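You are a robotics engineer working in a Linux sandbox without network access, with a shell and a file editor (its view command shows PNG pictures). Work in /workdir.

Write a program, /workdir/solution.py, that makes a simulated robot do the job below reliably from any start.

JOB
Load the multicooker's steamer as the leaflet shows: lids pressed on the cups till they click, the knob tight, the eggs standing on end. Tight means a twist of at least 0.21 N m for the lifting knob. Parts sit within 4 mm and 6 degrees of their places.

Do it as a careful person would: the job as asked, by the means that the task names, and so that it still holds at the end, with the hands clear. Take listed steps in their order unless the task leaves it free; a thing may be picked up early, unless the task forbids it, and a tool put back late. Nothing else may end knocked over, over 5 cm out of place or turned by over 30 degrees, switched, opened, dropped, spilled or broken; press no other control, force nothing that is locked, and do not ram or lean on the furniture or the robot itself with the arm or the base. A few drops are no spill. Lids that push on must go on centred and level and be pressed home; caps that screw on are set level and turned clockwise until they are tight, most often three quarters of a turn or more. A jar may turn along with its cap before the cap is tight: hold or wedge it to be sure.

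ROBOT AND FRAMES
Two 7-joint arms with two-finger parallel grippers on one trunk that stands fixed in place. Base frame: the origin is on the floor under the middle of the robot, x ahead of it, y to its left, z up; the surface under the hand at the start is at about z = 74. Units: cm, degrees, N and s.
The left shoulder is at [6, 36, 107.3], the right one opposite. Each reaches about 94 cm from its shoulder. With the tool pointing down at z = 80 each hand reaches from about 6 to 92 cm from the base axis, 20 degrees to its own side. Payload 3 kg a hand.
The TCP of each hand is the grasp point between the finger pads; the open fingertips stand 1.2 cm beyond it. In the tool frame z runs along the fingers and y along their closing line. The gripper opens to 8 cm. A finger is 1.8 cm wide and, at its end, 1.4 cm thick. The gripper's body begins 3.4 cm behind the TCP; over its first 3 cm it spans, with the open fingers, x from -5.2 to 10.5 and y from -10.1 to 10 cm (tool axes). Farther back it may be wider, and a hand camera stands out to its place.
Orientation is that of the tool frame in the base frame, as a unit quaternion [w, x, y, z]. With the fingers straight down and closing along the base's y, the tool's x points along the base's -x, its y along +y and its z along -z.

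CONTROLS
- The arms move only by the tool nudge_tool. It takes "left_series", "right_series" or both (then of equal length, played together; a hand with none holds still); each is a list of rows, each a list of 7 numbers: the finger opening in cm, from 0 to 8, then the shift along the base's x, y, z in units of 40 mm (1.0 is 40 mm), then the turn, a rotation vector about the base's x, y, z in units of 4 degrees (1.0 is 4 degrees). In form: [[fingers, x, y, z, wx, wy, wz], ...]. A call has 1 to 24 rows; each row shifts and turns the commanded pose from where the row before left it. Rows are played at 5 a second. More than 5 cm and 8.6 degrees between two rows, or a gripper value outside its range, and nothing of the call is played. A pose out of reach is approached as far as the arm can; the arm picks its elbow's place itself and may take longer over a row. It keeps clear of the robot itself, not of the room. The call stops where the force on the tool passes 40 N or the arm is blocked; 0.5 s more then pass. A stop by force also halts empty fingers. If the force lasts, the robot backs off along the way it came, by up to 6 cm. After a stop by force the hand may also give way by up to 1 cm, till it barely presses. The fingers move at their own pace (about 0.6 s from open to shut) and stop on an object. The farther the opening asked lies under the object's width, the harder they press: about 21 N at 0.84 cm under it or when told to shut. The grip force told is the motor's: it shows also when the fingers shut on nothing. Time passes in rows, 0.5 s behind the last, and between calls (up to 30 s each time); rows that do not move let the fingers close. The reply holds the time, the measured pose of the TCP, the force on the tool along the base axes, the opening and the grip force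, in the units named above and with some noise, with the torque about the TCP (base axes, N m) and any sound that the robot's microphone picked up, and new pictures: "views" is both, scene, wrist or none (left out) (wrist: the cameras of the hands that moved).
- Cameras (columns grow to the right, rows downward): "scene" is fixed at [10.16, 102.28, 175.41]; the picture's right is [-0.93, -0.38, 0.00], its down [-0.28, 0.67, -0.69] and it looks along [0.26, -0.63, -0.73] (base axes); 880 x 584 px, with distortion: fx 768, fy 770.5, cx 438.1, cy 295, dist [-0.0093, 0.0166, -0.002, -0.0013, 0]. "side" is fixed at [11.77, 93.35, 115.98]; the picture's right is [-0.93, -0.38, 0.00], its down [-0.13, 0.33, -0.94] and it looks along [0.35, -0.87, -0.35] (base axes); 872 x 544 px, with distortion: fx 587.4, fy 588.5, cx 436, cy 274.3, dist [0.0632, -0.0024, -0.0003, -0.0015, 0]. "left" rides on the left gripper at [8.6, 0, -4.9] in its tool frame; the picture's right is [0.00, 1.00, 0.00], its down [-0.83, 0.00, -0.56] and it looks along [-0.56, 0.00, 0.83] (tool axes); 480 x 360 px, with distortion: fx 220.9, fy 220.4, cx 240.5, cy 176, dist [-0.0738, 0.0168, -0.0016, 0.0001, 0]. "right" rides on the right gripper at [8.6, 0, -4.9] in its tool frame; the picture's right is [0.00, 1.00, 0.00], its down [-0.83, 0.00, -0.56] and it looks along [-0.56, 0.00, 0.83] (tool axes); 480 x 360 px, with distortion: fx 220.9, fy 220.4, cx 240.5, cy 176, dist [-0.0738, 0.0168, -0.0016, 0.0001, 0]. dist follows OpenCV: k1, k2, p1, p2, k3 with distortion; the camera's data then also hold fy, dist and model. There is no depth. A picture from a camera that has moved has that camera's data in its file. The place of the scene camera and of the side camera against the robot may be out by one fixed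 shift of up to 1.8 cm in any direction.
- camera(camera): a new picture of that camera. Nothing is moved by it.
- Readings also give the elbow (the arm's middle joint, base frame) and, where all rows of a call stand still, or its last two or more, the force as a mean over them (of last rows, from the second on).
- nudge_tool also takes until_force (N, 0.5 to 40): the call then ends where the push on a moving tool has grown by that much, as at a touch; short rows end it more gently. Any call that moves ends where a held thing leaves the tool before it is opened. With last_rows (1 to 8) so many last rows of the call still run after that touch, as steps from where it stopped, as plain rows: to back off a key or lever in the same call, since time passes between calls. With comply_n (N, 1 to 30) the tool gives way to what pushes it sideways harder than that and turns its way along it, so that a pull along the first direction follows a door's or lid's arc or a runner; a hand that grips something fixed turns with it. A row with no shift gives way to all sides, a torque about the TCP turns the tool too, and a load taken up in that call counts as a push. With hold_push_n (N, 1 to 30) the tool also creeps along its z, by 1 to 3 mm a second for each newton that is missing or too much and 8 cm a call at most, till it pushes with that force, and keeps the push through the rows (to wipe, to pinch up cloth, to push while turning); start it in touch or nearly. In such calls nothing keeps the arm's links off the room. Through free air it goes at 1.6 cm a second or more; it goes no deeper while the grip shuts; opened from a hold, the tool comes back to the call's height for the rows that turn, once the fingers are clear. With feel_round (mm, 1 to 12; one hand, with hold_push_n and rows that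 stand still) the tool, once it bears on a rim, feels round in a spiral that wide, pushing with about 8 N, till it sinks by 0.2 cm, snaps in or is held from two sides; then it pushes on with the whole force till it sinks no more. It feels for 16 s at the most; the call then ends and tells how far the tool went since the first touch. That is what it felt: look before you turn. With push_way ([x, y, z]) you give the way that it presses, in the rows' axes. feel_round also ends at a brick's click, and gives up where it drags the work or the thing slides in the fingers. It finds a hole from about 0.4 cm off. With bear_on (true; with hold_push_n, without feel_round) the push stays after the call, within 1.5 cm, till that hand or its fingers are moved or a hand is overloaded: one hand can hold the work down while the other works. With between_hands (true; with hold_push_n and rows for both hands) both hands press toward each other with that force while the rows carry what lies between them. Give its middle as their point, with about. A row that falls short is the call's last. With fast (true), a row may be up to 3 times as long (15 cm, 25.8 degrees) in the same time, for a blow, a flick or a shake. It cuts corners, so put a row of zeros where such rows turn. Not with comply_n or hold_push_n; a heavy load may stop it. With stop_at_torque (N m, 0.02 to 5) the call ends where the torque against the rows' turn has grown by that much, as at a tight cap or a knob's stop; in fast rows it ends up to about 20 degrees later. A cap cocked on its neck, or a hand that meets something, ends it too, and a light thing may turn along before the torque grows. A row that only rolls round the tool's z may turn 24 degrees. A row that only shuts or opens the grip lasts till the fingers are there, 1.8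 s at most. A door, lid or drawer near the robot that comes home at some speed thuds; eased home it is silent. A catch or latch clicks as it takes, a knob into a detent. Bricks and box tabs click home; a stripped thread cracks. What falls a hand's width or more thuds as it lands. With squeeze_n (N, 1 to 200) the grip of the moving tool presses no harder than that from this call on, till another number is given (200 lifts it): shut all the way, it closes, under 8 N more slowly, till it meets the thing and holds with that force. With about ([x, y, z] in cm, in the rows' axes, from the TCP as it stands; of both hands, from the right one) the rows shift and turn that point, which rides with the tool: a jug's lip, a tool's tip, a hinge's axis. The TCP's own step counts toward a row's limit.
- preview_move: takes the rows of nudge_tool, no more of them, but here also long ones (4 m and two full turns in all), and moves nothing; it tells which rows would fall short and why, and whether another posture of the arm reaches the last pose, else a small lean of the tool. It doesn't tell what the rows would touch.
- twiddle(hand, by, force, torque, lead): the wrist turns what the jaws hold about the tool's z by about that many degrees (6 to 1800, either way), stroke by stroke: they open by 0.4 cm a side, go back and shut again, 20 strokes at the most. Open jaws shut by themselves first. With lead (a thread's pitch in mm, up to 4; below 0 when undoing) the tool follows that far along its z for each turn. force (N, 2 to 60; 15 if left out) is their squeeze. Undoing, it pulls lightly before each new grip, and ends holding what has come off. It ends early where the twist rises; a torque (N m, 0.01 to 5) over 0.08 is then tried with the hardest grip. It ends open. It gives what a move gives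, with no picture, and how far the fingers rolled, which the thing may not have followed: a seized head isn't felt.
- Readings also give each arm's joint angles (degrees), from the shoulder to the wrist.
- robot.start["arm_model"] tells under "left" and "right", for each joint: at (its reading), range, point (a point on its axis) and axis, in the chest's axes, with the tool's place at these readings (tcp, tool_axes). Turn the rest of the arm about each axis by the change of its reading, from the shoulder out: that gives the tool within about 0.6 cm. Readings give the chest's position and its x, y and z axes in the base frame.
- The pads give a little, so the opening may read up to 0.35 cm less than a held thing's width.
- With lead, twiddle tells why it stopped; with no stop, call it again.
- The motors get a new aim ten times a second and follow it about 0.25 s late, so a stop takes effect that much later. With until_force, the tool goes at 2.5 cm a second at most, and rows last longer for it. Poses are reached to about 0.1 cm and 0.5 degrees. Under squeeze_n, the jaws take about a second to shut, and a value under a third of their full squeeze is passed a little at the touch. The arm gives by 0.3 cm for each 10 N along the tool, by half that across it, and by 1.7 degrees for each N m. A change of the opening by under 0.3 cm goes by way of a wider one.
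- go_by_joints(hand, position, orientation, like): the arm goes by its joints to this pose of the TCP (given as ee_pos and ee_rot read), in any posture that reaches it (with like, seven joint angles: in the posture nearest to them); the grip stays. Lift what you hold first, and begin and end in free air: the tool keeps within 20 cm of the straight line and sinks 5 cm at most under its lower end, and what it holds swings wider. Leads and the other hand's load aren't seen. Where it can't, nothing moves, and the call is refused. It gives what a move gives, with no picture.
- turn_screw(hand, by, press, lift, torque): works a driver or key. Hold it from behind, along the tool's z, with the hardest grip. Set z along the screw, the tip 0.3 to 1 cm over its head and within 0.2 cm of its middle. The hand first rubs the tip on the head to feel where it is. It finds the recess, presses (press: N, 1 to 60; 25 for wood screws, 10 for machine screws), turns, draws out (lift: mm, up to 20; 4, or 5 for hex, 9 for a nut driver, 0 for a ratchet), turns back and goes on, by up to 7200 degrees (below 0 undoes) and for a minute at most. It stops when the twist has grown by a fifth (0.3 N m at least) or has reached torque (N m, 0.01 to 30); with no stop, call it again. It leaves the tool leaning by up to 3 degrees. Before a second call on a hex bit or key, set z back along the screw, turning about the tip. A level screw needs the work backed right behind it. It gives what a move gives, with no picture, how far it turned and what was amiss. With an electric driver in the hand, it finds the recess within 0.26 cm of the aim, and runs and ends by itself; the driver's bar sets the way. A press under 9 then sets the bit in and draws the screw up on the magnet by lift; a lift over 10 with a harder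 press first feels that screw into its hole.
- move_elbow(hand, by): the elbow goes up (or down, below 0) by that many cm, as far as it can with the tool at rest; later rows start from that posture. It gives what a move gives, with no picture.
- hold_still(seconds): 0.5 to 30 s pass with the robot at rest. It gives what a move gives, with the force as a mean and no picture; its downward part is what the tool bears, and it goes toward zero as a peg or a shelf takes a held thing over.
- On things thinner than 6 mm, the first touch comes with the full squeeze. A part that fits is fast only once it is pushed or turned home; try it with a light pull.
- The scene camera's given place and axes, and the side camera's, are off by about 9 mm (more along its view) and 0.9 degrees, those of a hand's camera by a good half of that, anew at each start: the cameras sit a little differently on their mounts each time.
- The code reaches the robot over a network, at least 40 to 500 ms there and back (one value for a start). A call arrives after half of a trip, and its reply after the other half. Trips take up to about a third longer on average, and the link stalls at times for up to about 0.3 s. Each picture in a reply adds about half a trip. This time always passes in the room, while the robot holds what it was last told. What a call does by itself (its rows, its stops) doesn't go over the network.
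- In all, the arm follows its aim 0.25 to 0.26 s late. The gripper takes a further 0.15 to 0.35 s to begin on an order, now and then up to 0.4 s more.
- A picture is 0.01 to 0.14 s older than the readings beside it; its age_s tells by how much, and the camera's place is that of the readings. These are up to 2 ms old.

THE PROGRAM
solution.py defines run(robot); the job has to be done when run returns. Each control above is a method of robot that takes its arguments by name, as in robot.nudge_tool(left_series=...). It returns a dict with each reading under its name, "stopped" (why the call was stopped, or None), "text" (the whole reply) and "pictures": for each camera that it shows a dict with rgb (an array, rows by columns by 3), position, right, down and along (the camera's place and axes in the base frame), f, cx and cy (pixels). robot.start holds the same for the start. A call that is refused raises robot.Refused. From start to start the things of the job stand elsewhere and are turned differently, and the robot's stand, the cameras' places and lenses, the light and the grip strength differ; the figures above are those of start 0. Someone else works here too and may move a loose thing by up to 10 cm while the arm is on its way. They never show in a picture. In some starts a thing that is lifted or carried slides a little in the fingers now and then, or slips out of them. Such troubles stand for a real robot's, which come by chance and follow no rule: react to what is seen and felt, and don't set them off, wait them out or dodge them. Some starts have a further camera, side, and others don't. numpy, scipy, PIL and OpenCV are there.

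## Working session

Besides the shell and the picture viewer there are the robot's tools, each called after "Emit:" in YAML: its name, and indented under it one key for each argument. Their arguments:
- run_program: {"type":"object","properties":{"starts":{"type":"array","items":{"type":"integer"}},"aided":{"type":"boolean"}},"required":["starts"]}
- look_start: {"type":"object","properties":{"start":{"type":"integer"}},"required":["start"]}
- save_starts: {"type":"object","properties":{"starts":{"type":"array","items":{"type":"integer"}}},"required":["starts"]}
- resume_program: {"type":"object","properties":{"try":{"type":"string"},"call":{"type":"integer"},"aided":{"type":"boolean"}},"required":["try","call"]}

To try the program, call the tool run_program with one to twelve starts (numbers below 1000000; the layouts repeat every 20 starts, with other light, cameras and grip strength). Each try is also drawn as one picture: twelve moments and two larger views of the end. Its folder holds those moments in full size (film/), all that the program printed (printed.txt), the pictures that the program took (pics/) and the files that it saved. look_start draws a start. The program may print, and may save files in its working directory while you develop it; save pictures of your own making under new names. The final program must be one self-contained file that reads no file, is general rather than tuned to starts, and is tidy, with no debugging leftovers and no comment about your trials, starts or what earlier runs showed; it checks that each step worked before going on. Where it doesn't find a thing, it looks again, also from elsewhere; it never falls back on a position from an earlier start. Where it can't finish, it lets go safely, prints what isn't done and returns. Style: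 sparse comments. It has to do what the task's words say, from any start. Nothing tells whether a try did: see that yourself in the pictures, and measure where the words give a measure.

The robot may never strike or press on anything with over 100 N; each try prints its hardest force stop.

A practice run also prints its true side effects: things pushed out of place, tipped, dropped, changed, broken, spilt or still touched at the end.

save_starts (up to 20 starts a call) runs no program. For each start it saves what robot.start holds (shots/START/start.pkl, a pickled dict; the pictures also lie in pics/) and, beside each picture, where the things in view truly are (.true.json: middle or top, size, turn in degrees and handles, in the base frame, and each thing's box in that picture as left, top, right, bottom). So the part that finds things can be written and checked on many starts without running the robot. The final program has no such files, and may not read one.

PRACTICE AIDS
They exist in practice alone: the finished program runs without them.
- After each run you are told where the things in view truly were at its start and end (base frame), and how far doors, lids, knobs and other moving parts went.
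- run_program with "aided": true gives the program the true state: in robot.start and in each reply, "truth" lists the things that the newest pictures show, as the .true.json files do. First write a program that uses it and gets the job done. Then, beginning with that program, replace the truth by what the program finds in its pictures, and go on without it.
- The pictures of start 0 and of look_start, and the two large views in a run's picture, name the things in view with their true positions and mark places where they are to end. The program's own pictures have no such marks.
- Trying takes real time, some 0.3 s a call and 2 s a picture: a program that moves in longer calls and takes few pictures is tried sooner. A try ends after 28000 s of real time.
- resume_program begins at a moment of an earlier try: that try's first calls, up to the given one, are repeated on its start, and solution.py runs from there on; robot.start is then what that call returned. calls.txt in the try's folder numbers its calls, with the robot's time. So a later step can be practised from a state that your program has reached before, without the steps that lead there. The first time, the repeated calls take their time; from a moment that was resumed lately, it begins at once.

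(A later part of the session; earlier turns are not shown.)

```bash
cd /workdir; cat src/a_head.py src/d_job.py
```

```text
"""Loads the two-tier steamer: cups, lids, sleeve, rack, knob, eggs. Lengths in cm, angles in degrees."""
from collections import namedtuple
from functools import cache, cached_property
from itertools import product, takewhile

import cv2
import numpy as np
from scipy import ndimage
from scipy.optimize import least_squares
from scipy.spatial.distance import cdist
from scipy.spatial.transform import Rotation

UP = np.array([0., 0., 1.])


def unit(v):
    return v / (np.linalg.norm(v, axis=-1, keepdims=True) + 1e-12)


def norm(v):
    return float(np.linalg.norm(v))


def wrap(angle, period=360):
    return (angle + period / 2) % period - period / 2


def bearing(v):
    return float(np.degrees(np.arctan2(v[1], v[0])))


def polar(radius, angle, z=0.):
    a = np.radians(angle)
    return np.stack(np.broadcast_arrays(radius * np.cos(a), radius * np.sin(a), z), -1)


def turn(vector):
    return Rotation.from_rotvec(np.radians(vector)).as_matrix()


def turn_of(R):
    return np.degrees(Rotation.from_matrix(R).as_rotvec())


def spin(yaw):
    return turn(UP * yaw)


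def tool(yaw, pitch=0.):
    """Fingers down; a positive pitch points them back under the camera."""
    return spin(yaw) @ turn([0, pitch, 0]) @ np.diag([-1., 1., -1.])


def yaw_of(R):
    return bearing(R[:, 1]) - 90


# ---------------------------------------------------------------- the job

# height: of the TCP over the foot; ledge: what the fingertips must stay over; play: of the fingers on the way down.
Grip = namedtuple('Grip', 'height ledge width play squeeze')
GRIPS = {
    'cup': Grip(3.7, 0, 5.3, 2.1, 15),
    'lid': Grip(2.2, .8, 1.62, 2.4, 200),
    'sleeve': Grip(6.2, 0, 2.45, 2.4, 200),
    'rack': Grip(1.85, .4, 2.8, 2.2, 200),
    'knob': Grip(3.7, 0, 3.1, 2.1, 200),
    'egg': Grip(3.4, 0, 4.35, 1.7, 10),
}
COUNTS = {'rack': 1, 'cup': 4, 'lid': 4, 'egg': 6, 'sleeve': 1, 'knob': 1}
# How far over its place a part first meets the steamer.
ENTRY = {'cup': 1.2, 'lid': .5, 'sleeve': 9.8, 'rack': 3., 'knob': 1., 'egg': 1.45}
TRAY_FLOOR, TRAY_TOP = .67, 2.
SAFE_FALL = 2.45
TABLE = np.array([57., 3, 0]), np.array([42, 67])
SURVEYS = [
    [((40, 44, 0, 20), (40, -14, 0, 20)), ((40, 14, 0, 20), (40, -44, 0, 20)),
     ((60, 14, 0, 8), (60, -42, 0, 8)), ((60, 42, 0, 8), (60, -14, 0, 8))],
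    [((66, 30, 0, 0), (64, -28, 0, 0)), ((50, 56, 20, 15), (52, -2, 20, 15)),
     ((34, 56, 20, 28), (32, -4, 20, 28)), ((32, 28, -20, 30), (32, -28, -20, 30)),
     ((50, 0, -20, 15), (46, -56, -20, 15))],
]
Hold = namedtuple('Hold', 'cost hand grasp extra')
Plan = namedtuple('Plan', 'cost hand thing grasp goal release')


def attitudes(tilts, step, end=360):
    return [spin(yaw) @ turn([0, tilt, 0]) for tilt in tilts for yaw in range(0, end, step)]


FALLEN = {'egg': attitudes([85, 40], 30), 'sleeve': attitudes([90], 12, 180), 'cup': attitudes([90], 15),
          'knob': attitudes([90, 72], 15) + attitudes([180], 360), 'rack': attitudes([7, 16, 26], 45),
          'lid': attitudes([18, 36], 45)}


def width(held):
    """How far apart the fingers are on a thing that is given in the tool's frame."""
    along = held.R[1, 2] ** 2
    return float(np.sqrt(GRIPS[held.kind].width ** 2 * (1 - along) + held.height ** 2 * along))


def opening(held):
    return min(width(held) + GRIPS[held.kind].play, 8.)


def resting(kind, R, level):
    thing = Thing(kind, [0, 0, 0], R)
    return raised(thing, level - thing.bottom)


def overlap(a, b):
    apart = a.middle - b.middle
    return norm(apart[:2]) < .75 * (a.radius + b.radius) and abs(apart[2]) < .4 * (a.height + b.height)


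def few(plans, count):
    """The first plans of each hand."""
    return [plan for k, plan in enumerate(plans) if sum(other.hand is plan.hand for other in plans[:k]) < count]


class Job:
    def __init__(self, robot):
        self.robot = robot
        self.hands = [Hand(robot, side) for side in ('left', 'right')]
        self.table = 74.
        self.base = self.tray = self.leaflet = None
        self.loose, self.vacated, self.broken, self.blocked = [], [], [], []
        self.tight, self.fruitless = False, 0

    # ------------------------------------------------------------ room to move

    def things(self):
        return self.loose + (self.base.parts() if self.base else [])

    def obstacles(self, without=()):
        found = [thing.columns() for thing in self.things() if thing not in without] + [[[0, 0, 1, 0]]]
        if self.tray:
            p = self.tray.world(grid(np.linspace(-8.7, 8.7, 7), np.linspace(-5.3, 5.3, 5), [TRAY_TOP]))
            found.append(np.insert(p, 2, 2.3, axis=1))
        if self.leaflet:
            p = grid(np.arange(0, 18, 2), np.linspace(-21, 21, 22), [0])
            p[:, 2] = np.minimum(1.73 * (p[:, 0] + 1.5), 28)
            found.append(np.insert(self.leaflet.world(p), 2, 1.6, axis=1))
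        return np.vstack([np.insert(np.array(columns, float), 4, k, axis=1) for k, columns in enumerate(found)])

    def crowding(self, at, body, obstacles):
        points = at.world(body)
        if points[:, 2].min() < self.table + .2:
            return np.inf
        gaps = clearances(points, obstacles)
        return np.inf if gaps.min() < .1 else float((.3 * np.maximum(2.5 - gaps, 0) ** 2 / (gaps + .1)).sum())

    def levels(self, hand, poses, body, obstacles):
        """The tool's height on each stretch between the poses."""
        start, end, needs = poses[0].p, poses[-1].p, []
        beside, over, floor = (1.2, 1.8, 0) if hand.held else (2, 2.5, 5 * (norm((end - start)[:2]) > 6))
        for at in poses:
            points = at.world(body)
            aside, above = offsets_to(points, columns_near(points, obstacles))
            needs.append(at.p[2] + over - above[aside < beside].min(initial=points[:, 2].min() - self.table - floor))
        needs = np.maximum(needs[:-1], needs[1:])
        if not hand.held:
            return np.full(len(needs), max(needs.max(), min(start[2], end[2])))
        steps = np.minimum(needs.min() + 2.5 * np.ceil((needs - needs.min()) / 2.5 - .1), needs.max())
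        if hand.held.kind == 'egg':
            safe = self.table + SAFE_FALL + hand.at.p[2] - hand.load().bottom
            steps = np.where(needs < safe + over - .4, safe, needs.max())
        return ndimage.grey_closing(np.r_[start[2], steps, end[2]], 7, mode='nearest')[1:-1]

    def course(self, hand, corners, body, obstacles):
        """The cost of the way over the corners, which grows with its height, and its stops."""
        poses, bends = corners[:1], []
        for a, b in zip(corners, corners[1:]):
            count = 2 + int(norm((b.p - a.p)[:2]) / 1.5 + abs(hand.heading(b) - hand.heading(a)) / 8)
            poses += hand.between(a, b, np.arange(1, count + 1) / count)
            bends.append(poses[-1])
        start, end, levels = corners[0], corners[-1], self.levels(hand, poses, body, obstacles)
        stops = [raised(start, max(levels[0] - start.p[2], 0))]
        for at, before, after in zip(poses[1:], levels, levels[1:]):
            if before != after or at in bends:
                stops += [raised(at, before - at.p[2]), raised(at, after - at.p[2])]
        stops += [raised(end, max(levels[-1] - end.p[2], 0)), end]
        fall = levels - self.table - (hand.at.p[2] - hand.load().bottom if hand.held else 0)
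        lengths = [norm((b.p - a.p)[:2]) + angle_between(a, b) / 5 for a, b in zip(poses, poses[1:])]
        return lengths @ (fall + 10 * (fall > SAFE_FALL + .1)) + 4 * len(stops), stops

    def way(self, hand, end, gap):
        """An empty hand goes up, across and down. A load stays low, and goes round tall things rather than over."""
        body, obstacles = gripper(max(hand.gap, gap), hand.held), self.obstacles()
        if hand.held and hand.load().tilt > 45:
            # What the load was found beside needs no wider berth than it has.
            aside, above = offsets_to(hand.at.world(body), obstacles)
            obstacles[:, 2] -= np.clip(1.3 - np.where(above < 0, aside, 2).min(0), 0, 1.2)

        def cheapest(corners, detours):
            free = [at for at in detours
                    if hand.strain(raised(at, 5)) < 3 and (np.abs(at.p - TABLE[0])[:2] < TABLE[1] - 10).all()]
            return min([corners] + [corners + [at] for at in free],
                       key=lambda option: self.course(hand, option + [end], body, obstacles)[0])

        corners, across = [hand.at], np.cross(UP, end.p - hand.at.p)
        if hand.held and norm(across) > 10:
            corners = cheapest(corners, [pose(p, hand.at.R) for p in hand.at.p + polar(7, np.arange(0, 360, 30))])
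            corners = cheapest(corners, [pose(at.p + shift * unit(across), at.R) for at, shift in
                                         product(hand.between(corners[-1], end, [.5, .85]), (-14, -7, 7, 14))])
        return self.course(hand, corners + [end], body, obstacles)[1]

    def unwind(self, hand):
        hand.move(raised(hand.at, max(self.table + 29 - hand.at.p[2], 0)))
        if hand.at.p[2] > self.table + 20:
            hand.unwind()

    def park(self, hand):
        """Takes an arm out of the other's way, into a plain posture."""
        bay = pose(hand.shoulder + [26, 22 * hand.sign, -3], tool(40 * hand.sign))
        for _ in range(3):
            if norm(hand.at.p - bay.p) > 5:
                hand.move(*self.way(hand, bay, hand.opening))
            if norm(hand.at.p - bay.p) > 5 or not hand.held and (hand.wound_up or abs(hand.joints[2]) > 25):
                self.unwind(hand)
            if norm(hand.at.p - bay.p) < 5:
                return
        raise Mishap('the %s arm could not get out of the way' % hand.side)

    def other(self, hand):
        return self.hands[hand is self.hands[0]]

    def make_room(self, hand):
        self.park(self.other(hand))
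        if hand.wound_up and not hand.held:
            self.park(hand)

    def travel(self, hand, end, gap=0.):
        """Tells whether the hand got there."""
        self.make_room(hand)
        over, *rest = self.way(hand, end, gap)
        if hand.held and hand.load().bottom < self.table + 1:
            # A load that has sunk to the fingertips is left where it is, not taken higher.
            low = list(takewhile(lambda at: at.p[2] < over.p[2] + .1, rest))
            hand.move(over, *low)
            if hand.gap < width(hand.held) - .45 and hand.load().bottom < self.table + 3:
                hand.lose()
            over, rest = hand.at, rest[len(low):]
        elif gap != hand.opening and not hand.held:
            hand.move(over)
            hand.opening = gap
        hand.move(over, *rest)
        arrived = norm(hand.at.p - end.p) < 1.5
        if hand.held and hand.wound_up and not arrived:
            self.unwind(hand)
        return arrived

    # ------------------------------------------------------------ looking

    def viewpoint(self, hand, target, distance, yaw, pitch, aside, drawback):
        """The free pose nearest to the one asked from which the hand's camera sees target, and its cost."""
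        body, obstacles, options, best = gripper(8, hand.held), self.obstacles(), [], (np.inf, None)
        changes = grid(np.arange(-100, 101, 20), [0, -10, 10, 20, -20, -35, 35], [0, 3, 7, 14])
        for more_yaw, more_pitch, farther in changes:
            R = tool(bearing(target - hand.shoulder) + yaw + more_yaw, pitch + more_pitch)
            at = pose(target - R @ (CAMERA_AXES @ [aside, 0, distance + farther] + CAMERA_AT), R)
            if -36 < pitch + more_pitch < 46:
                options.append((abs(more_yaw) / 40 + abs(more_pitch) / 15 + farther / 4 + hand.strain(at) / 2, at))
        for cost, at in sorted(options, key=lambda option: option[0]):
            if cost >= best[0]:
                break
            cost, points = cost + drawback(at.world(CAMERA_AT)), at.world(body)
            if cost < best[0] and points[:, 2].min() > self.table + 9 and clearances(points, obstacles).min() > 2:
                best = cost, at
        return best

    def look_at(self, target, distance, yaw=0, pitch=10, aside=0, hand=None, drawback=lambda eye: 0):
        hand = hand or next((h for h in self.hands if h.held and h.held.kind != 'rack'), None)
        hands = [hand] if hand else [h for h in self.hands if not h.held]
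        barred = []

        def cost(eye):
            return drawback(eye) + 30 * any(norm(eye - other) < 6 for other in barred)

        for _ in range(5):
            options = [(*self.viewpoint(h, target, distance, yaw, pitch, aside, cost), h) for h in hands]
            _, at, hand = min(options, key=lambda option: option[0] + norm(option[2].at.p - target) / 20)
            if at is None:
                break
            self.make_room(hand)
            if hand.reaches(raised(hand.at, max(at.p[2] - hand.at.p[2], 0)), at):
                self.travel(hand, at, 8.)
                return [hand.look()]
            barred.append(at.world(CAMERA_AT))
        return []

    def look_round(self, thing, yaws=(45, -45)):
        """Two low views of a thing, as clear as can be had and about square to each other."""
        views, others = [], self.neighbours(thing)

        def drawback(eye):
            hidden, steep = thing.hidden(eye, others), unit(eye - thing.middle)[2] - .6
            ways = [unit((p - thing.middle)[:2]) for p in [eye] + [view.eye for view in views]]
            return 16 * max(hidden - .25, 0) + 14 * max(steep, 0) + sum(8 * (way @ ways[0]) ** 2 for way in ways[1:])

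        for yaw in yaws:
            views += self.look_at(thing.middle, max(14, 2.4 * thing.radius), yaw, -20, drawback=drawback)
        return views

    def survey(self, stations):
        views = []
        for hand in self.hands:
            hand.opening = 8.
            hand.move(raised(hand.at, max(self.table + 30 - hand.at.p[2], 0)))
        for station in stations:
            series = {}
            for hand, (x, y, yaw, pitch) in zip(self.hands, station):
                end = pose([x, y, self.table + 32], tool(yaw, pitch))
                series[hand.side + '_series'] = hand.rows(hand.eased(hand.at, end))
            count = max(map(len, series.values())) + 2
            series = {name: rows + [[8.] + [0.] * 6] * (count - len(rows)) for name, rows in series.items()}
            for k in range(0, count, 24):
                reply = self.robot.nudge_tool(**{name: rows[k:k + 24] for name, rows in series.items()},
                                              views='wrist' if k + 24 >= count else 'none')
            for hand in self.hands:
                hand.read(reply)
                views.append(View(reply, hand.side, hand.mount, hand.wood))
        return views

    def renewed(self, views):
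        return [View(v.reply, v.side, h.mount, h.wood) for v in views for h in self.hands if h.side == v.side]

    def neighbours(self, thing):
        """What may hide a part of the thing."""
        near = [t for t in self.things() if norm(t.middle - thing.middle) < thing.radius + t.radius + 8
< truncated lines 331-701 >
...'the %s is not between the fingers' % thing.kind)
        thing = self.replace(thing, self.refine(seen, views, slack=.2))
        hand.settle(grasp() if self.steady(thing) else pose(grasp().p, hand.at.R), .08 if thing.kind == 'egg' else .15)
        hand.set_fingers(0., grip.squeeze)
        if abs(hand.gap - width(hand.at.relative(thing))) > .4:
            hand.set_fingers(wide)
            raise Mishap('the %s was not gripped' % thing.kind)
        self.loose.remove(thing)
        hand.held, hand.sounds = hand.at.relative(thing), ''
        hand.held.p[1] -= hand.held.middle[1]
        if self.steady(thing) and not any(norm(old.p - thing.p) < 2 for old in self.vacated):
            self.vacated.append(thing)
        return True

    def check_grip(self, hand, view):
        """Measures how the thing lies in the fingers, in case it has slid."""
        thing, axes = view.tool.carrying(hand.held), view.tool.R
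        twist = 1.5 if thing.kind == 'rack' else 0
        seen = fit(thing, [view], [.05, .02, .1, .2, .5, twist], frame=axes)
        if seen.score < .5:
            wide, up, down = (1.4, 1.2, 2.6) if thing.kind == 'egg' else (.2, 0, 1.9)
            options = [thing.moved(axes[:, 0] * across - UP * depth)
                       for across, depth in product(np.arange(-wide, wide + .1, .2), np.arange(-up, down, .1))]
            slid = fit(best_of(options, [view]), [view], [.1, .02, .1, .2, 1.5, twist], frame=axes)
            if slid.score > max(seen.score + .12, .35):
                seen = slid
        hand.held = view.tool.relative(seen)

    def carry(self, hand, goal, entry):
        """Takes the held thing to just over goal() and returns the tool's pose for setting it down."""
        def aligned(release):
            now = release.carrying(hand.held)
            angle = yaw_of(goal().R.T @ now.R)
            return self.release_pose(hand.held, goal(), angle - wrap(angle, 60) * (now.kind == 'rack'))

        for _ in range(3):
            _, release = self.best_release(hand, hand.held, goal(), self.obstacles())
            if not (release and self.travel(hand, self.hovering(hand, release, goal(), entry + 2.5))):
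                break
            view = hand.look()
            self.check_grip(hand, view)
            if hand.held.kind != 'rack' and norm((goal().p - self.base.p)[:2]) < 9:
                if not self.follow_base(view, [hand.load()] + self.loose):
                    self.find_base()
                    continue
            at = aligned(release)
            if angle_between(at, release) < 5 and norm((at.p - release.p)[:2]) < 1:
                hand.settle(self.hovering(hand, at, goal(), entry + .5), .12)
                return at
        raise Mishap('the %s could not be brought over its place' % hand.held.kind)

    @staticmethod
    def hovering(hand, at, goal, height):
        return raised(at, goal.p[2] + height - at.carrying(hand.held).p[2])

    def arrived(self, hand, at, goal, within):
        """Whether the held thing is down at goal. If the tool isn't at its height, the thing may have slid."""
        if abs(hand.at.p[2] - at.p[2]) > within:
            self.check_grip(hand, hand.look())
        return abs(hand.load().middle[2] - goal.middle[2]) < within

    def seat(self, hand, at):
        """Lets the held thing find its seat; tells whether it rests at the right height."""
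        goal = at.carrying(hand.held)
        hand.lower(raised(at, -.6), 2.5, .15, 2.6)
        hand.nestle(at.p[2] - .5)
        if hand.at.p[2] > at.p[2] + .5 and hand.held.kind != 'egg':
            hand.feel_round()
        return self.arrived(hand, at, goal, .5)

    def press_lid(self, hand, at):
        hand.sounds = ''
        hand.lower(at, 4, .1, .7)
        for force in (12, 20, 28):
            if 'snap' not in hand.sounds:
                hand.creep(raised(at, -1), force, .1)
        return abs(hand.at.p[2] - at.p[2]) < (.5 if 'snap' in hand.sounds else .12)

    def slide_on(self, hand, at):
        """Lowers the sleeve or the rack over the stud and down the post."""
        goal = at.carrying(hand.held)
        over = raised(at, self.table + 10.5 - goal.p[2])
        if hand.lower(over, 4, .25) > .4:
            return False
        hand.settle(over, .08)
        end = raised(at, -.5 * (hand.held.kind == 'rack'))
        hand.lower(end, 5, .25, .7)
        if hand.at.p[2] > over.p[2] - .8:
            hand.feel_round()
        if hand.at.p[2] > at.p[2] + .3:
            hand.lower(pose([*hand.at.p[:2], end.p[2]], hand.at.R), 8, .15, .7)
        return self.arrived(hand, at, goal, .75)

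    @staticmethod
    def start_thread(hand, at):
        """Turns the knob onto the stud without letting go; tells whether it then stands a light pull."""
        if hand.lower(at, 3, .1, .85) > .85:
            hand.feel_round()
        hand.nestle(at.p[2])
        hand.follow(hand.turning(72, 8), hold_push_n=4, comply_n=2, push_way=[0, 0, -1])
        level = hand.at.p[2]
        hand.rest(8, hold_push_n=4, comply_n=1, push_way=[0, 0, 1])
        return hand.at.p[2] - level < .6

    def screw_on(self, hand, at):
        if not self.start_thread(hand, at):
            return False
        hand.rest(3, hold_push_n=1, push_way=[0, 0, -1])
        hand.held = None
        for _ in range(2):
            hand.screw(at, .26)
            hand.set_fingers(0.)
            hand.follow(hand.turning(15, 1), stop_at_torque=.24)
            self.tight = 'torque' in (hand.reply['stopped'] or '')
            if self.tight or hand.gap < 2:
                break
        return True

    def let_go(self, hand, kind):
        gap, hand.held = width(hand.held) if hand.held else GRIPS[kind].width, None
        hand.set_fingers(gap + .8, GRIPS[kind].squeeze)
        hand.move(raised(hand.at, 12 if kind == 'rack' else 8))

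    def set_down(self, hand, place):
        standing = self.seat(hand, self.carry(hand, lambda: place, 1.5))
        self.let_go(hand, place.kind)
        if standing:
            self.loose.append(Thing(place.kind, place.p, place.R))
        else:
            self.search(place.kind, place.p)

    def put_aside(self, hand):
        """Puts the held thing on the nearest free place, or else straight down."""
        thing = hand.load()
        for place in sorted(self.free_places(thing), key=lambda place: norm(place.p - thing.p)):
            if self.best_release(hand, hand.held, place, self.obstacles())[1]:
                return self.set_down(hand, place)
        hand.lower(raised(hand.at, self.table - thing.p[2] - .5), 3, .3)
        hand.dropped = hand.load()
        self.let_go(hand, thing.kind)

    def examine(self, goal, views):
        """The part at or just over its place, as the views show it."""
        others = self.neighbours(goal)
        guess = best_of([raised(goal, height) for height in np.arange(0, 1.3, .2)], views, others)
        if goal.kind == 'egg' and len(views) > 1:
            return fit(guess, views, [.2, .2, .2, 20, 20, 0], others, reaches=(4, 3, 2, 1.5, 1.5, 1.5, 1.5))
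        return fit(guess, views, [.2, .2, .1, 2, 2, 3 * (goal.kind == 'rack')], others, reaches=(6, 4, 2.5, 1.5, 1.5))

    @staticmethod
    def seated(seen, goal, tilt=5):
        return seen.score > .3 and norm(seen.middle - goal.middle) < .35 and seen.tilt < tilt

    def confirm(self, views, place):
        """Looks at a part that was let go. It counts as loaded only if it sits right."""
        if not self.follow_base(views[0], [self.base.carrying(place)] + self.loose) and place.kind != 'rack':
            self.find_base()
        goal = self.base.carrying(place)
        seen = self.examine(goal, views)
        for yaws in (45, -45), (90, 0):
            if place.kind == 'egg' and len(views) == 1 or not self.seated(seen, goal, 3):
                views += self.look_round(goal, yaws)
                seen = self.examine(goal, views)
        if not self.seated(seen, goal):
            if self.shows(seen, views):
                self.loose.append(seen)
            else:
                self.search(place.kind, goal.p)
            raise Mishap('the %s does not sit right' % place.kind)
        p = np.r_[seen.p[:2], goal.p[2]] if place.kind == 'cup' else goal.p
        R = spin(yaw_of(seen.R)) if place.kind == 'rack' else goal.R
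        self.base.load.append(self.base.relative(Thing(place.kind, p, R)))
        return seen

    def deliver(self, hand, place):
        kind, goal = place.kind, self.base.carrying(place)
        if kind == 'knob' and norm(hand.load().p - goal.p) < .9:
            at = self.hovering(hand, hand.at, goal, 0)
        else:
            at = self.carry(hand, lambda: self.base.carrying(place), ENTRY[kind])
        insert = {'lid': self.press_lid, 'sleeve': self.slide_on, 'rack': self.slide_on, 'knob': self.screw_on}
        if not insert.get(kind, self.seat)(hand, at):
            hand.move(raised(hand.at, at.p[2] + ENTRY[kind] + 2 - hand.at.p[2]))
            if kind == 'rack':
                # If the steamer is where it should be, the post's corners may lie the other way.
                before = self.base
                self.find_base()
                if norm(before.p - self.base.p) < .3:
                    place.R = spin(30) @ place.R
            raise Mishap('the %s did not go into its place' % kind)
        self.let_go(hand, kind)
        self.confirm([hand.look()], place)

    # ------------------------------------------------------------ the order of things

    def places(self):
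        """The parts' places on the base, in the leaflet's order, as far as they are known by now."""
        cups, racks = ([t for t in self.base.load if t.kind == kind] for kind in ('cup', 'rack'))
        places = [Thing('cup', seat) for seat in sorted(SEATS, key=lambda seat: -self.base.world(seat)[0])]
        places += [Thing('lid', cup.p + UP * 3.7) for cup in cups]
        places += [Thing('sleeve', UP * 1.6), Thing('rack', UP * 8.4), Thing('knob', UP * 10.4)]
        for rack in racks:
            holes = rack.world(HOLES - UP * 1.05)
            far = int(np.linalg.norm(self.base.world(holes) - self.hands[1].shoulder, axis=1).argmax())
            order = (far + np.array([0, 1, -1, 2, -2, 3])) % 6
            places += [Thing('egg', holes[k], rack.R @ spin(60 * k)) for k in order]
        return [at for at in places if not any(t.kind == at.kind and overlap(t, at) for t in self.base.load)]

    def recover(self, failures):
        """Gets empty hands clear after a mishap and looks for what they dropped; now and then starts afresh."""
        for hand in self.hands:
            if hand.held and failures % 3 == 0:
                self.put_aside(hand)
            if not hand.held and hand.at.p[2] < self.table + 16:
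                hand.set_fingers(hand.opening or min(hand.gap + .8, 8.))
                hand.move(raised(hand.at, 7))
            if hand.dropped:
                thing, hand.dropped = hand.dropped, None
                if 'crash' in hand.sounds:
                    self.broken.append(thing.kind)
                else:
                    self.search(thing.kind, thing.middle)
        if failures % 3 == 0:
            self.review()

    def attempt(self, place, wary):
        hand = next((hand for hand in self.hands if hand.held), None)
        if not hand:
            things = [thing for thing in self.loose if thing.kind == place.kind]
            if not things:
                return self.search(place.kind, self.base.p)
            goal = self.base.carrying(place)
            for thing in things:
                if self.seated(thing, goal) and place.kind not in ('lid', 'knob'):
                    self.loose.remove(thing)
                    return self.base.load.append(self.base.relative(thing) if place.kind == 'rack' else place)
            plan = self.route(things, goal)
            if not plan:
                for thing in things:
                    close = [] if self.steady(thing) else self.look_round(thing)
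                    if close:
                        self.spot(thing, close)
                raise Mishap('no way was found to move the %s' % place.kind)
            if not self.pick(plan, wary):
                return
            hand = plan.hand
            if plan.goal is not goal:
                return self.set_down(hand, plan.goal)
        self.deliver(hand, place)

    def install(self, place):
        count, failures, shaken, self.fruitless = len(self.base.load), 0, False, 0
        for _ in range(18):
            try:
                if shaken:
                    self.recover(failures)
                    shaken = False
                none_left = COUNTS[place.kind] - self.broken.count(place.kind) == self.loaded(place.kind)
                if none_left or failures > 9 or self.fruitless > 1:
                    break
                self.attempt(place, failures > 1)
            except Mishap as mishap:
                print('Trying again: %s.' % mishap)
                failures, shaken = failures + 1, True
            if len(self.base.load) > count:
                return
        raise Mishap('the %s could not be put in its place' % place.kind)

    def inspect(self):
        """Looks over the eggs once more; those that have been disturbed count as loose again."""
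        views = [view for yaw in (40, -40) for view in self.look_at(self.base.world(UP * 10), 20, yaw, 20)]
        if views and self.follow_base(views[0], self.loose):
            for place in [thing for thing in self.base.load if thing.kind == 'egg']:
                goal = self.base.carrying(place)
                if not self.seated(self.examine(goal, views), goal, 7):
                    self.base.load.remove(place)
                    try:
                        self.confirm(views[-1:], place)
                    except Mishap as mishap:
                        print('Trying again: %s.' % mishap)

    def work(self):
        self.explore()
        for _ in range(3):
            while self.places():
                self.install(self.places()[0])
            self.inspect()
            if not self.places():
                break

    def finish(self):
        """Puts down whatever is still held, takes the hands away and tells what is not done."""
        for hand in self.hands:
            try:
                if hand.held:
                    self.put_aside(hand)
                self.park(hand)
            except Mishap as mishap:
                print('Could not tidy up: %s.' % mishap)
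        undone = ['%d %s(s) not in place' % (count - self.loaded(kind), kind) for kind, count in COUNTS.items()
                  if self.loaded(kind) < count]
        undone += ['knob not tight'] * (not self.tight) + ['%s broken' % kind for kind in self.broken]
        print('Not done: %s.' % ', '.join(undone) if undone else 'The steamer is loaded.')


def run(robot):
    job = Job(robot)
    try:
        job.work()
    except Mishap as mishap:
        print('Giving up: %s.' % mishap)
    job.finish()
```

```bash
cd /workdir; sed -n 272,470p src/d_job.py
```

```text
    def neighbours(self, thing):
        """What may hide a part of the thing."""
        near = [t for t in self.things() if norm(t.middle - thing.middle) < thing.radius + t.radius + 8
                and not (t.kind == thing.kind and overlap(t, thing))]
        if thing.kind == 'base':
            return [t for t in near if t in self.loose]
        return near + [Thing('cell', [*thing.p[:2], self.table])] if self.in_tray(thing) else near

    def in_tray(self, thing):
        return thing.kind == 'egg' and thing.tilt < 45 and abs(thing.p[2] - self.table - TRAY_FLOOR) < .3

    def steady(self, thing):
        """Whether it stands upright on the table or in the tray."""
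        levels = self.table + np.array([0, TRAY_FLOOR] if thing.kind == 'egg' else [0])
        return thing.tilt < .01 and np.abs(levels - thing.p[2]).min() < .01

    def refine(self, thing, views, others=None, slack=.5):
        others = self.neighbours(thing) if others is None else others
        yaw = 4 * slack if thing.kind in SYMMETRY else 0
        reaches = (6, 4, 2.5, 1.5, 1.5) if min(view.pixel(thing.middle) for view in views) < .09 else (3, 2, 1.5, 1.5)
        if self.steady(thing):
            return fit(thing, views, [slack, slack, 0, 0, 0, yaw], others, reaches=reaches)
        return fit(thing, views, [slack] * 3 + [40 * slack] * 2 + [yaw], others, thing.R, reaches + (1.5, 1.5))

    def merit(self, thing):
        return thing.score + .04 * self.steady(thing)

    def shelves(self, kind):
        """The middle and the radius of each raised surface on which a dropped thing may come to rest."""
        if kind == 'rack':
            return [(self.base.world(UP * 6.4), 8)]
        found = [(t.world(UP * SOLIDS[t.kind][0][2]), t.radius) for t in self.things() if t.kind in SYMMETRY]
        if kind in ('lid', 'sleeve'):
            found.append((self.base.world(UP * 4.6), 8.5))
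        return found + ([(self.tray.world(UP * TRAY_TOP), 11)] if self.tray else [])

    def templates(self, kind, centre, span, fallen):
        """The ways in which a thing may rest, each with the middle and the span of the area where it may."""
        for level in [0, TRAY_FLOOR] if kind == 'egg' else [0]:
            yield resting(kind, np.eye(3), self.table + level), centre, span
        if fallen:
            yield from ((resting(kind, R, self.table), centre, span) for R in FALLEN[kind])
            for top, radius in self.shelves(kind):
                low = np.maximum(centre[:2] - span, top[:2] - radius)
                high = np.minimum(centre[:2] + span, top[:2] + radius)
                for R in [np.eye(3)] + FALLEN[kind] * (kind != 'rack') if (low < high).all() else []:
                    yield resting(kind, R, top[2]), (low + high) / 2, (high - low) / 2

    def locate(self, kind, views, centre, span, count=1, fallen=False, without=None):
        """Things of a kind that the views show and that aren't known yet, the best seen first."""
        known, found, chosen = [t for t in self.things() if t is not without], [], []
        for template, *area in self.templates(kind, centre, span, fallen):
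            steady = self.steady(template)
            solid = [t for t in known if t.kind == kind or steady or max(t.radius, template.radius) < 5]
            for thing in scan(template, views, *area, count + 4 if steady else 2):
                if kind in SYMMETRY:
                    thing = best_of([thing.moved(0, thing.R[:, 2] * yaw) for yaw in range(0, SYMMETRY[kind], 4)], views)
                if not any(overlap(thing, t) for t in solid) and not any(norm(thing.p - t.p) < 1.5 for t in known):
                    found.append(self.refine(thing, views, [t for t in self.neighbours(thing) if t is not without]))
        for thing in sorted(found, key=self.merit, reverse=True):
            if self.shows(thing, views) and not any(overlap(thing, other) for other in chosen):
                chosen.append(thing)
        return chosen[:count]

    def shows(self, thing, views):
        colour = tint(thing.kind, views, thing.swatch()[None])[0]
        return thing.score > .42 and colour > .3 or thing.score > .6 and colour > .05

    def loaded(self, kind):
        return sum(t.kind == kind for t in self.base.load) if self.base else 0

    def missing(self, kind):
        return COUNTS[kind] - self.broken.count(kind) - self.loaded(kind) - sum(t.kind == kind for t in self.loose)

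    def take_stock(self, views, kinds):
        for fallen in (False, True):
            for kind in kinds:
                if self.missing(kind) > 0:
                    self.loose += self.locate(kind, views, *TABLE, self.missing(kind), fallen)

    def explore(self):
        views = []
        for stations in SURVEYS:
            views += self.survey(stations)
            area = grid(np.arange(30, 70), np.arange(-35, 45), [self.table])
            for hand in self.hands:
                hand.wood = np.median(np.vstack([v.colours_at(area) for v in views if v.side == hand.side]), 0)
            views = self.renewed(views)
            self.leaflet, self.tray = find_leaflet(views, self.table), find_tray(views, self.table)
            bases = [base for hand in self.hands
                     for base in self.locate('base', [v for v in views if v.side == hand.side], *TABLE)]
            if bases:
                break
        else:
            raise Mishap('the steamer base was not found')
        self.base = max(bases, key=lambda base: base.score)
        self.calibrate()
        views = self.renewed(views)
        self.leaflet, self.tray = find_leaflet(views, self.table), find_tray(views, self.table)
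        self.take_stock(views, COUNTS)
        if any(self.missing(kind) for kind in COUNTS):
            self.take_stock(views + self.survey(SURVEYS[1]), COUNTS)

    def review(self):
        """Goes over the table again, as things may have been moved."""
        views = self.survey(SURVEYS[0])
        self.tray = find_tray(views, self.table) or self.tray
        self.loose = [seen for seen in (self.refine(thing, views) for thing in self.loose) if self.shows(seen, views)]
        self.take_stock(views, COUNTS)

    def calibrate(self):
        """Finds each camera's mounting error, the table's height and the way the hexagonal post is turned."""
        first = min(self.hands, key=lambda hand: norm(hand.shoulder - self.base.p))
        for hand in sorted(self.hands, key=lambda hand: hand is not first):
            for _ in range(3):
                views = [view for station in ((22, -50, 0, 7), (24, 0, -10, 0), (22, 50, 0, -7), (21, 20, 32, 0))
                         for view in self.look_at(self.base.p, *station, hand=hand)]
                mount, base, good = calibrate(views, self.base, 1 if hand is first else .01)
                if not good:
                    mount, base, good = calibrate(views, self.base, 1)
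                if good:
                    break
                self.find_base()
            else:
                raise Mishap('the %s camera could not be calibrated' % hand.side)
            hand.mount, self.base, self.table = mount, base, base.p[2]
            if hand is first:
                overhead = self.renewed(views[-1:]) + self.look_at(base.world(UP * 10), 12, -20, 32, hand=hand)
                self.base = max((base, base.moved(0, UP * 90)), key=lambda b: hexagon_agreement(b, overhead))

    def find_base(self):
        for yaw in (0, 50, -50):
            views = self.look_at(self.base.p, 34, yaw, 20)
            others = [hand.load() for hand in self.hands if hand.held]
            turned = [self.base.moved(0, UP * angle) for angle in (0, -15, 15, -30, 30)] if views else []
            found = [fit(best_of([t.moved(0, UP * angle) for angle in range(-8, 9, 4)], views, others), views,
                         [.5, .5, 0, 0, 0, 3], others) for base in turned for t in scan(base, views, base.p, 14, 2)]
            if found and max(base.score for base in found) > .42:
                self.base = max(found, key=lambda base: base.score)
                return
        raise Mishap('the steamer base was not found again')

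    def follow_base(self, view, others):
        """Updates the steamer's pose; tells whether the view shows it about where it was."""
        shifted, turned = (fit(self.base, [view], [.3, .3, 0, 0, 0, yaw], others, reaches=(6, 4, 2.5, 1.5, 1.5))
                           for yaw in (0, 2))
        base = turned if angle_between(turned, self.base) > 2.5 else shifted
        if base.score > .35 and (base is turned or norm(base.p - self.base.p) > .05):
            self.base = base
        return base.score > .35

    def candidates(self, kind, near):
        """What looks like such a part: first close by, then over the whole table."""
        views = []
        for distance, yaw, pitch in ((24, 0, 20), (26, 50, 5), (36, -50, 15)):
            views += self.look_at(np.r_[near[:2], self.table + 2], distance, yaw, pitch)
            if len(views) > 1:
                found = self.locate(kind, views, near, distance - 10, 2, fallen=True)
                found += [self.examine(self.base.carrying(at), views) for at in self.places() if at.kind == kind]
                yield from sorted((thing for thing in found if self.shows(thing, views)), key=self.merit, reverse=True)
        for stations in SURVEYS:
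            views = self.survey(stations)
            for fallen in (False, True):
                yield from self.locate(kind, views, *TABLE, 3, fallen)

    def search(self, kind, near):
        """Looks for a part that is not where it was, till a close look confirms it."""
        dismissed = []
        for thing in self.candidates(kind, near):
            if not any(overlap(thing, other) and thing.score < other.score + .1 for other in dismissed):
                close = self.look_round(thing)
                seen = self.scrutinise(thing, close) if close else thing
                if not close or self.shows(seen, close):
                    return self.loose.append(seen)
                dismissed.append(thing)
        self.fruitless += 1
        self.find_base()

    def scrutinise(self, thing, views):
        """Weighs all the ways in which the thing may stand or lie about there."""
        rivals = self.locate(thing.kind, views, thing.middle, 3.5, fallen=True, without=thing)
        best = max([self.refine(thing, views)] + rivals, key=self.merit)
        if best.kind == 'egg' and self.steady(best):
            leaning = self.refine(raised(best, .02), views)
            return leaning if leaning.tilt > 3 else best
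        return best

    def replace(self, thing, seen):
        self.loose[self.loose.index(thing)] = seen
        return seen

    def spot(self, thing, views):
        """The thing where the views show it now, even if it was moved."""
        seen = self.scrutinise(thing, views) if len(views) > 1 else self.refine(thing, views)
        if not (self.shows(seen, views) or seen.score > .3 and norm(seen.middle - thing.middle) < .3):
            found = self.locate(thing.kind, views[-1:], thing.middle, 12, without=thing)
            if not found or self.in_tray(thing) and norm(found[0].p - thing.p) > 1.5:
                self.loose.remove(thing)
                if self.in_tray(thing):
```

```bash
cd /workdir; sed -n 470,650p src/d_job.py
```

```text
                if self.in_tray(thing):
                    self.review()
                else:
                    self.search(thing.kind, thing.middle)
                raise Mishap('the %s was not where it had been' % thing.kind)
            seen = found[0]
        return self.replace(thing, seen)

    # ------------------------------------------------------------ planning

    @staticmethod
    def grasp_on(thing, R, headroom):
        """The tool's pose on the thing, with the fingertips at least headroom over what it rests on."""
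        grip, tips, axis = GRIPS[thing.kind], grid([-.9, .9], [0], [1.25]) @ R.T, thing.R[:, 2]
        height = max(grip.height, grip.ledge + .15 - (tips @ axis).min())
        at = pose(thing.world(UP * height) if abs(R[:, 1] @ axis) < .4 else thing.middle, R)
        return raised(at, max(thing.bottom + headroom - at.p[2] - tips[:, 2].min(), 0))

    @staticmethod
    def grips(thing, goal):
        """Groups of tool attitudes for the thing, each with a cost for being far from the plain grip and a headroom."""
        kind, heading = thing.kind, bearing(thing.R[:, 2])
        if thing.tilt > 135:
            return [(0, [tool(yaw, pitch) for yaw in range(0, 360, 20)], .35) for pitch in (55, 45)]
        if goal.tilt > 45:
            # An egg in a narrow gap is pinched with the fingertips, over the tray's and the base's rim.
            slants, headrooms = (range(-75, 91, 15), (.35, TRAY_TOP + .15)) if kind == 'egg' else ((0, 90), (.35,))
            return [(min(abs(slant), 120 - abs(slant)) / 15 + abs(pitch) / 12 + 2 * headroom,
                     [tool(heading + slant + flip, pitch) for flip in (0, 180)], headroom)
                    for slant, pitch, headroom in product(slants, range(-30, 31, 10), headrooms)]
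        if kind == 'knob' and goal.p[2] > thing.bottom + 5:
            pitches = [0]
        elif thing.tilt > 20:
            pitches = range(-55, 56, 5)
        else:
            pitches = [0, 8, -8, 15, -15] + ([] if kind == 'rack' else [22, -22, 30, -30])
        # The rack's hub has twelve flats, and turns in the fingers unless it is held by two of them.
        frame = thing.R if kind == 'rack' else spin(heading) @ turn([0, thing.tilt, 0])
        groups = [range(15, 360, 60), range(45, 360, 60)] if kind == 'rack' else [range(0, 360, 10)]
        return [(abs(pitch) / 12 + (pitch / 25) ** 2, [frame @ tool(yaw, pitch) for yaw in yaws], .35)
                for pitch, yaws in product(pitches, groups)]

    def release_pose(self, held, goal, angle):
        """The tool's pose that has the held thing at goal, turned by angle about its axis."""
        R = goal.R @ spin(angle) @ held.R.T
        at = pose(goal.p - R @ held.p, R)
        if held.kind == 'sleeve' and goal.p[2] > self.table + 1:
            return raised(at, max(self.table + 11.9 - 3.4 / max(-R[2, 2], .85) - at.p[2], 0))
        return at

    def easiest(self, hand, poses, gap, obstacles):
        """The cost of the easiest of the poses, and that pose."""
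        body, best = gripper(gap), (np.inf, None)
        strains = [max(hand.strain(at), hand.strain(raised(at, 11))) for at in poses]
        for k in np.argsort(strains):
            if strains[k] < best[0]:
                best = min(best, (strains[k] + self.crowding(poses[k], body, obstacles), poses[k]), key=lambda b: b[0])
        return best

    def best_release(self, hand, held, goal, obstacles):
        if goal.tilt > 45:
            angles = [-bearing(held.R[2])]
        else:
            angles = np.arange(0, 360, 60) if held.kind == 'rack' else np.arange(0, 360, 10) - yaw_of(held.R.T)
        poses = [self.release_pose(held, goal, angle) for angle in angles]
        return self.easiest(hand, poses, width(held) + .8, obstacles)

    def holds(self, thing, goal, obstacles):
        """Each hand's easiest grasp from each group of grips, the plainest groups first."""
        for extra, group, headroom in sorted(self.grips(thing, goal), key=lambda grips: grips[0]):
            grasps = [self.grasp_on(thing, R, headroom) for R in group
                      if R[2, 2] < -.5 and abs(R[2, 1]) < (.13 if thing.tilt > 45 else .45)]
            grasps = [at for at in grasps
                      if not any(norm(at.p - old.p) < 1 and angle_between(at, old) < 18 for old in self.blocked)]
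            for hand in self.hands if grasps else []:
                cost, grasp = self.easiest(hand, grasps, opening(grasps[0].relative(thing)), obstacles)
                if grasp:
                    yield Hold(cost + extra, hand, grasp, extra)

    def plans(self, thing, goal, without=None, holds=None):
        """Ways to take a thing to goal, the easiest first."""
        obstacles, found = self.obstacles([thing, without]), []
        for cost, hand, grasp, extra in holds or self.holds(thing, goal, obstacles):
            if found and found[0].cost < extra - 1:
                break
            more, release = self.best_release(hand, grasp.relative(thing), goal, obstacles)
            if release:
                found = sorted(found + [Plan(cost + more, hand, thing, grasp, goal, release)], key=lambda p: p.cost)
        return found

    def free_places(self, thing):
        """Places where a thing can be stood for a moment: those that parts came from."""
        obstacles, found = self.obstacles([thing]), []
        for old in self.vacated:
            if old.kind == thing.kind and old.p[2] > self.table + .3:
                if not any(overlap(old, other) for other in self.loose):
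                    found.append(old)
            elif old.p[2] < self.table + .3:
                place = Thing(thing.kind, old.p)
                if clearances(place.skin(), obstacles).min() > 2:
                    found.append(place)
        return found

    def relays(self, thing, goal):
        """Plans that stand the thing on a free place from which it is easier to take to goal."""
        for place in self.free_places(thing):
            first = few(self.plans(thing, place), 2) if norm(place.p - thing.p) > 2 or not self.steady(thing) else []
            onward = first and self.plans(place, goal, thing)
            if onward or first and not self.steady(thing):
                wobbly = thing.kind == 'egg' and not self.in_tray(place)
                extra = (onward[0].cost if onward else 30) + (12 if wobbly else 4)
                yield from (plan._replace(cost=plan.cost + extra) for plan in first)

    def layings(self, thing):
        """Plans that lay a fallen thing in the open, pointing so that it can be stood up there."""
        obstacles = self.obstacles([thing])
        holds = few(sorted(self.holds(thing, thing, obstacles), key=lambda hold: hold.cost), 5)
        places = [place for place in self.free_places(thing) if place.p[2] < self.table + .3 and holds]
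        places.sort(key=lambda at: norm(at.p - thing.p) / 10 - min(offsets_to(at.p[None], obstacles)[0].min(), 16))
        # What stands on its head need only be tipped till it falls on its side.
        tilts = {thing.tilt, 80} if thing.kind == 'egg' else {min(thing.tilt, 112)}
        for place, tilt, heading in product(places[:3], tilts, range(0, 360, 45)):
            lying = resting(thing.kind, spin(heading) @ turn([0, tilt, 0]), self.table)
            lying = lying.moved((place.p - lying.middle) * [1, 1, 0])
            first = few(self.plans(thing, lying, holds=holds), 1)
            onward = first and self.plans(lying, place, thing)
            if onward or norm(place.p - thing.p) > 8:
                yield from (plan._replace(cost=plan.cost + (onward[0].cost if onward else 50)) for plan in first)

    def route(self, things, goal):
        """The first leg of the easiest way to get one of the things to goal, if there is any."""
        direct = [plan for thing in things for plan in self.plans(thing, goal)]
        relays = (plan for thing in things for plan in self.relays(thing, goal))
        layings = (plan for thing in things if thing.tilt > 45 for plan in self.layings(thing))
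        return (self.first_in_reach([plan for plan in direct if plan.cost <= 14], goal)
                or self.first_in_reach([plan for plan in direct if plan.cost > 14] + list(relays), goal)
                or self.first_in_reach(layings, goal))

    def first_in_reach(self, plans, goal):
        for plan in few(sorted(plans, key=lambda plan: plan.cost + norm(plan.thing.p - goal.p) / 8), 10):
            grasp, release = plan.grasp, plan.release
            self.make_room(plan.hand)
            if plan.hand.reaches(raised(grasp, 8), grasp, raised(grasp, 12), raised(release, 8), release):
                return plan

    # ------------------------------------------------------------ handling

    def pick(self, plan, wary):
        """Grips the thing; declines if it is too far from where the plan has it."""
        hand, thing, grip = plan.hand, plan.thing, GRIPS[plan.thing.kind]
        wide = opening(plan.grasp.relative(thing))
        doubtful = wary or not self.steady(thing) or thing.kind == 'egg' and not (self.in_tray(thing) and thing.score)
        views = self.look_round(thing) if doubtful else []
        if not self.travel(hand, backed(plan.grasp, 12 if thing.kind == 'rack' else 7), wide):
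            raise Mishap('the %s arm fell short' % hand.side)
        views.append(hand.look())
        thing = self.spot(thing, views)

        def grasp():
            Q = turn(np.degrees(np.cross(plan.thing.R[:, 2], thing.R[:, 2])))
            if thing.kind == 'rack':
                Q = turn(thing.R[:, 2] * wrap(yaw_of((Q @ plan.thing.R).T @ thing.R), 60)) @ Q
            return pose(thing.middle + Q @ (plan.grasp.p - plan.thing.middle), Q @ plan.grasp.R)

        if norm(thing.middle - plan.thing.middle) > .6 or norm(thing.R[:, 2] - plan.thing.R[:, 2]) > .1:
            return False
        if angle_between(grasp(), plan.grasp) > 7:
            return False
        hand.settle(backed(grasp(), thing.height - grip.height + 2.2 if self.steady(thing) else 4), .2)
        if hand.lower(grasp(), 5, .4) > .5:
            self.blocked.append(plan.grasp)
            raise Mishap('the fingers met something over the %s' % thing.kind)
        views.append(hand.look())
        seen = self.refine(thing, views[-1:] if self.steady(thing) else views, slack=.2)
        if agreement(seen, views[-1:]) < .2 and thing.hidden(views[-1].eye, self.neighbours(thing)) < .5:
            raise Mishap('the %s is not between the fingers' % thing.kind)
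        thing = self.replace(thing, self.refine(seen, views, slack=.2))
        hand.settle(grasp() if self.steady(thing) else pose(grasp().p, hand.at.R), .08 if thing.kind == 'egg' else .15)
        hand.set_fingers(0., grip.squeeze)
        if abs(hand.gap - width(hand.at.relative(thing))) > .4:
            hand.set_fingers(wide)
```

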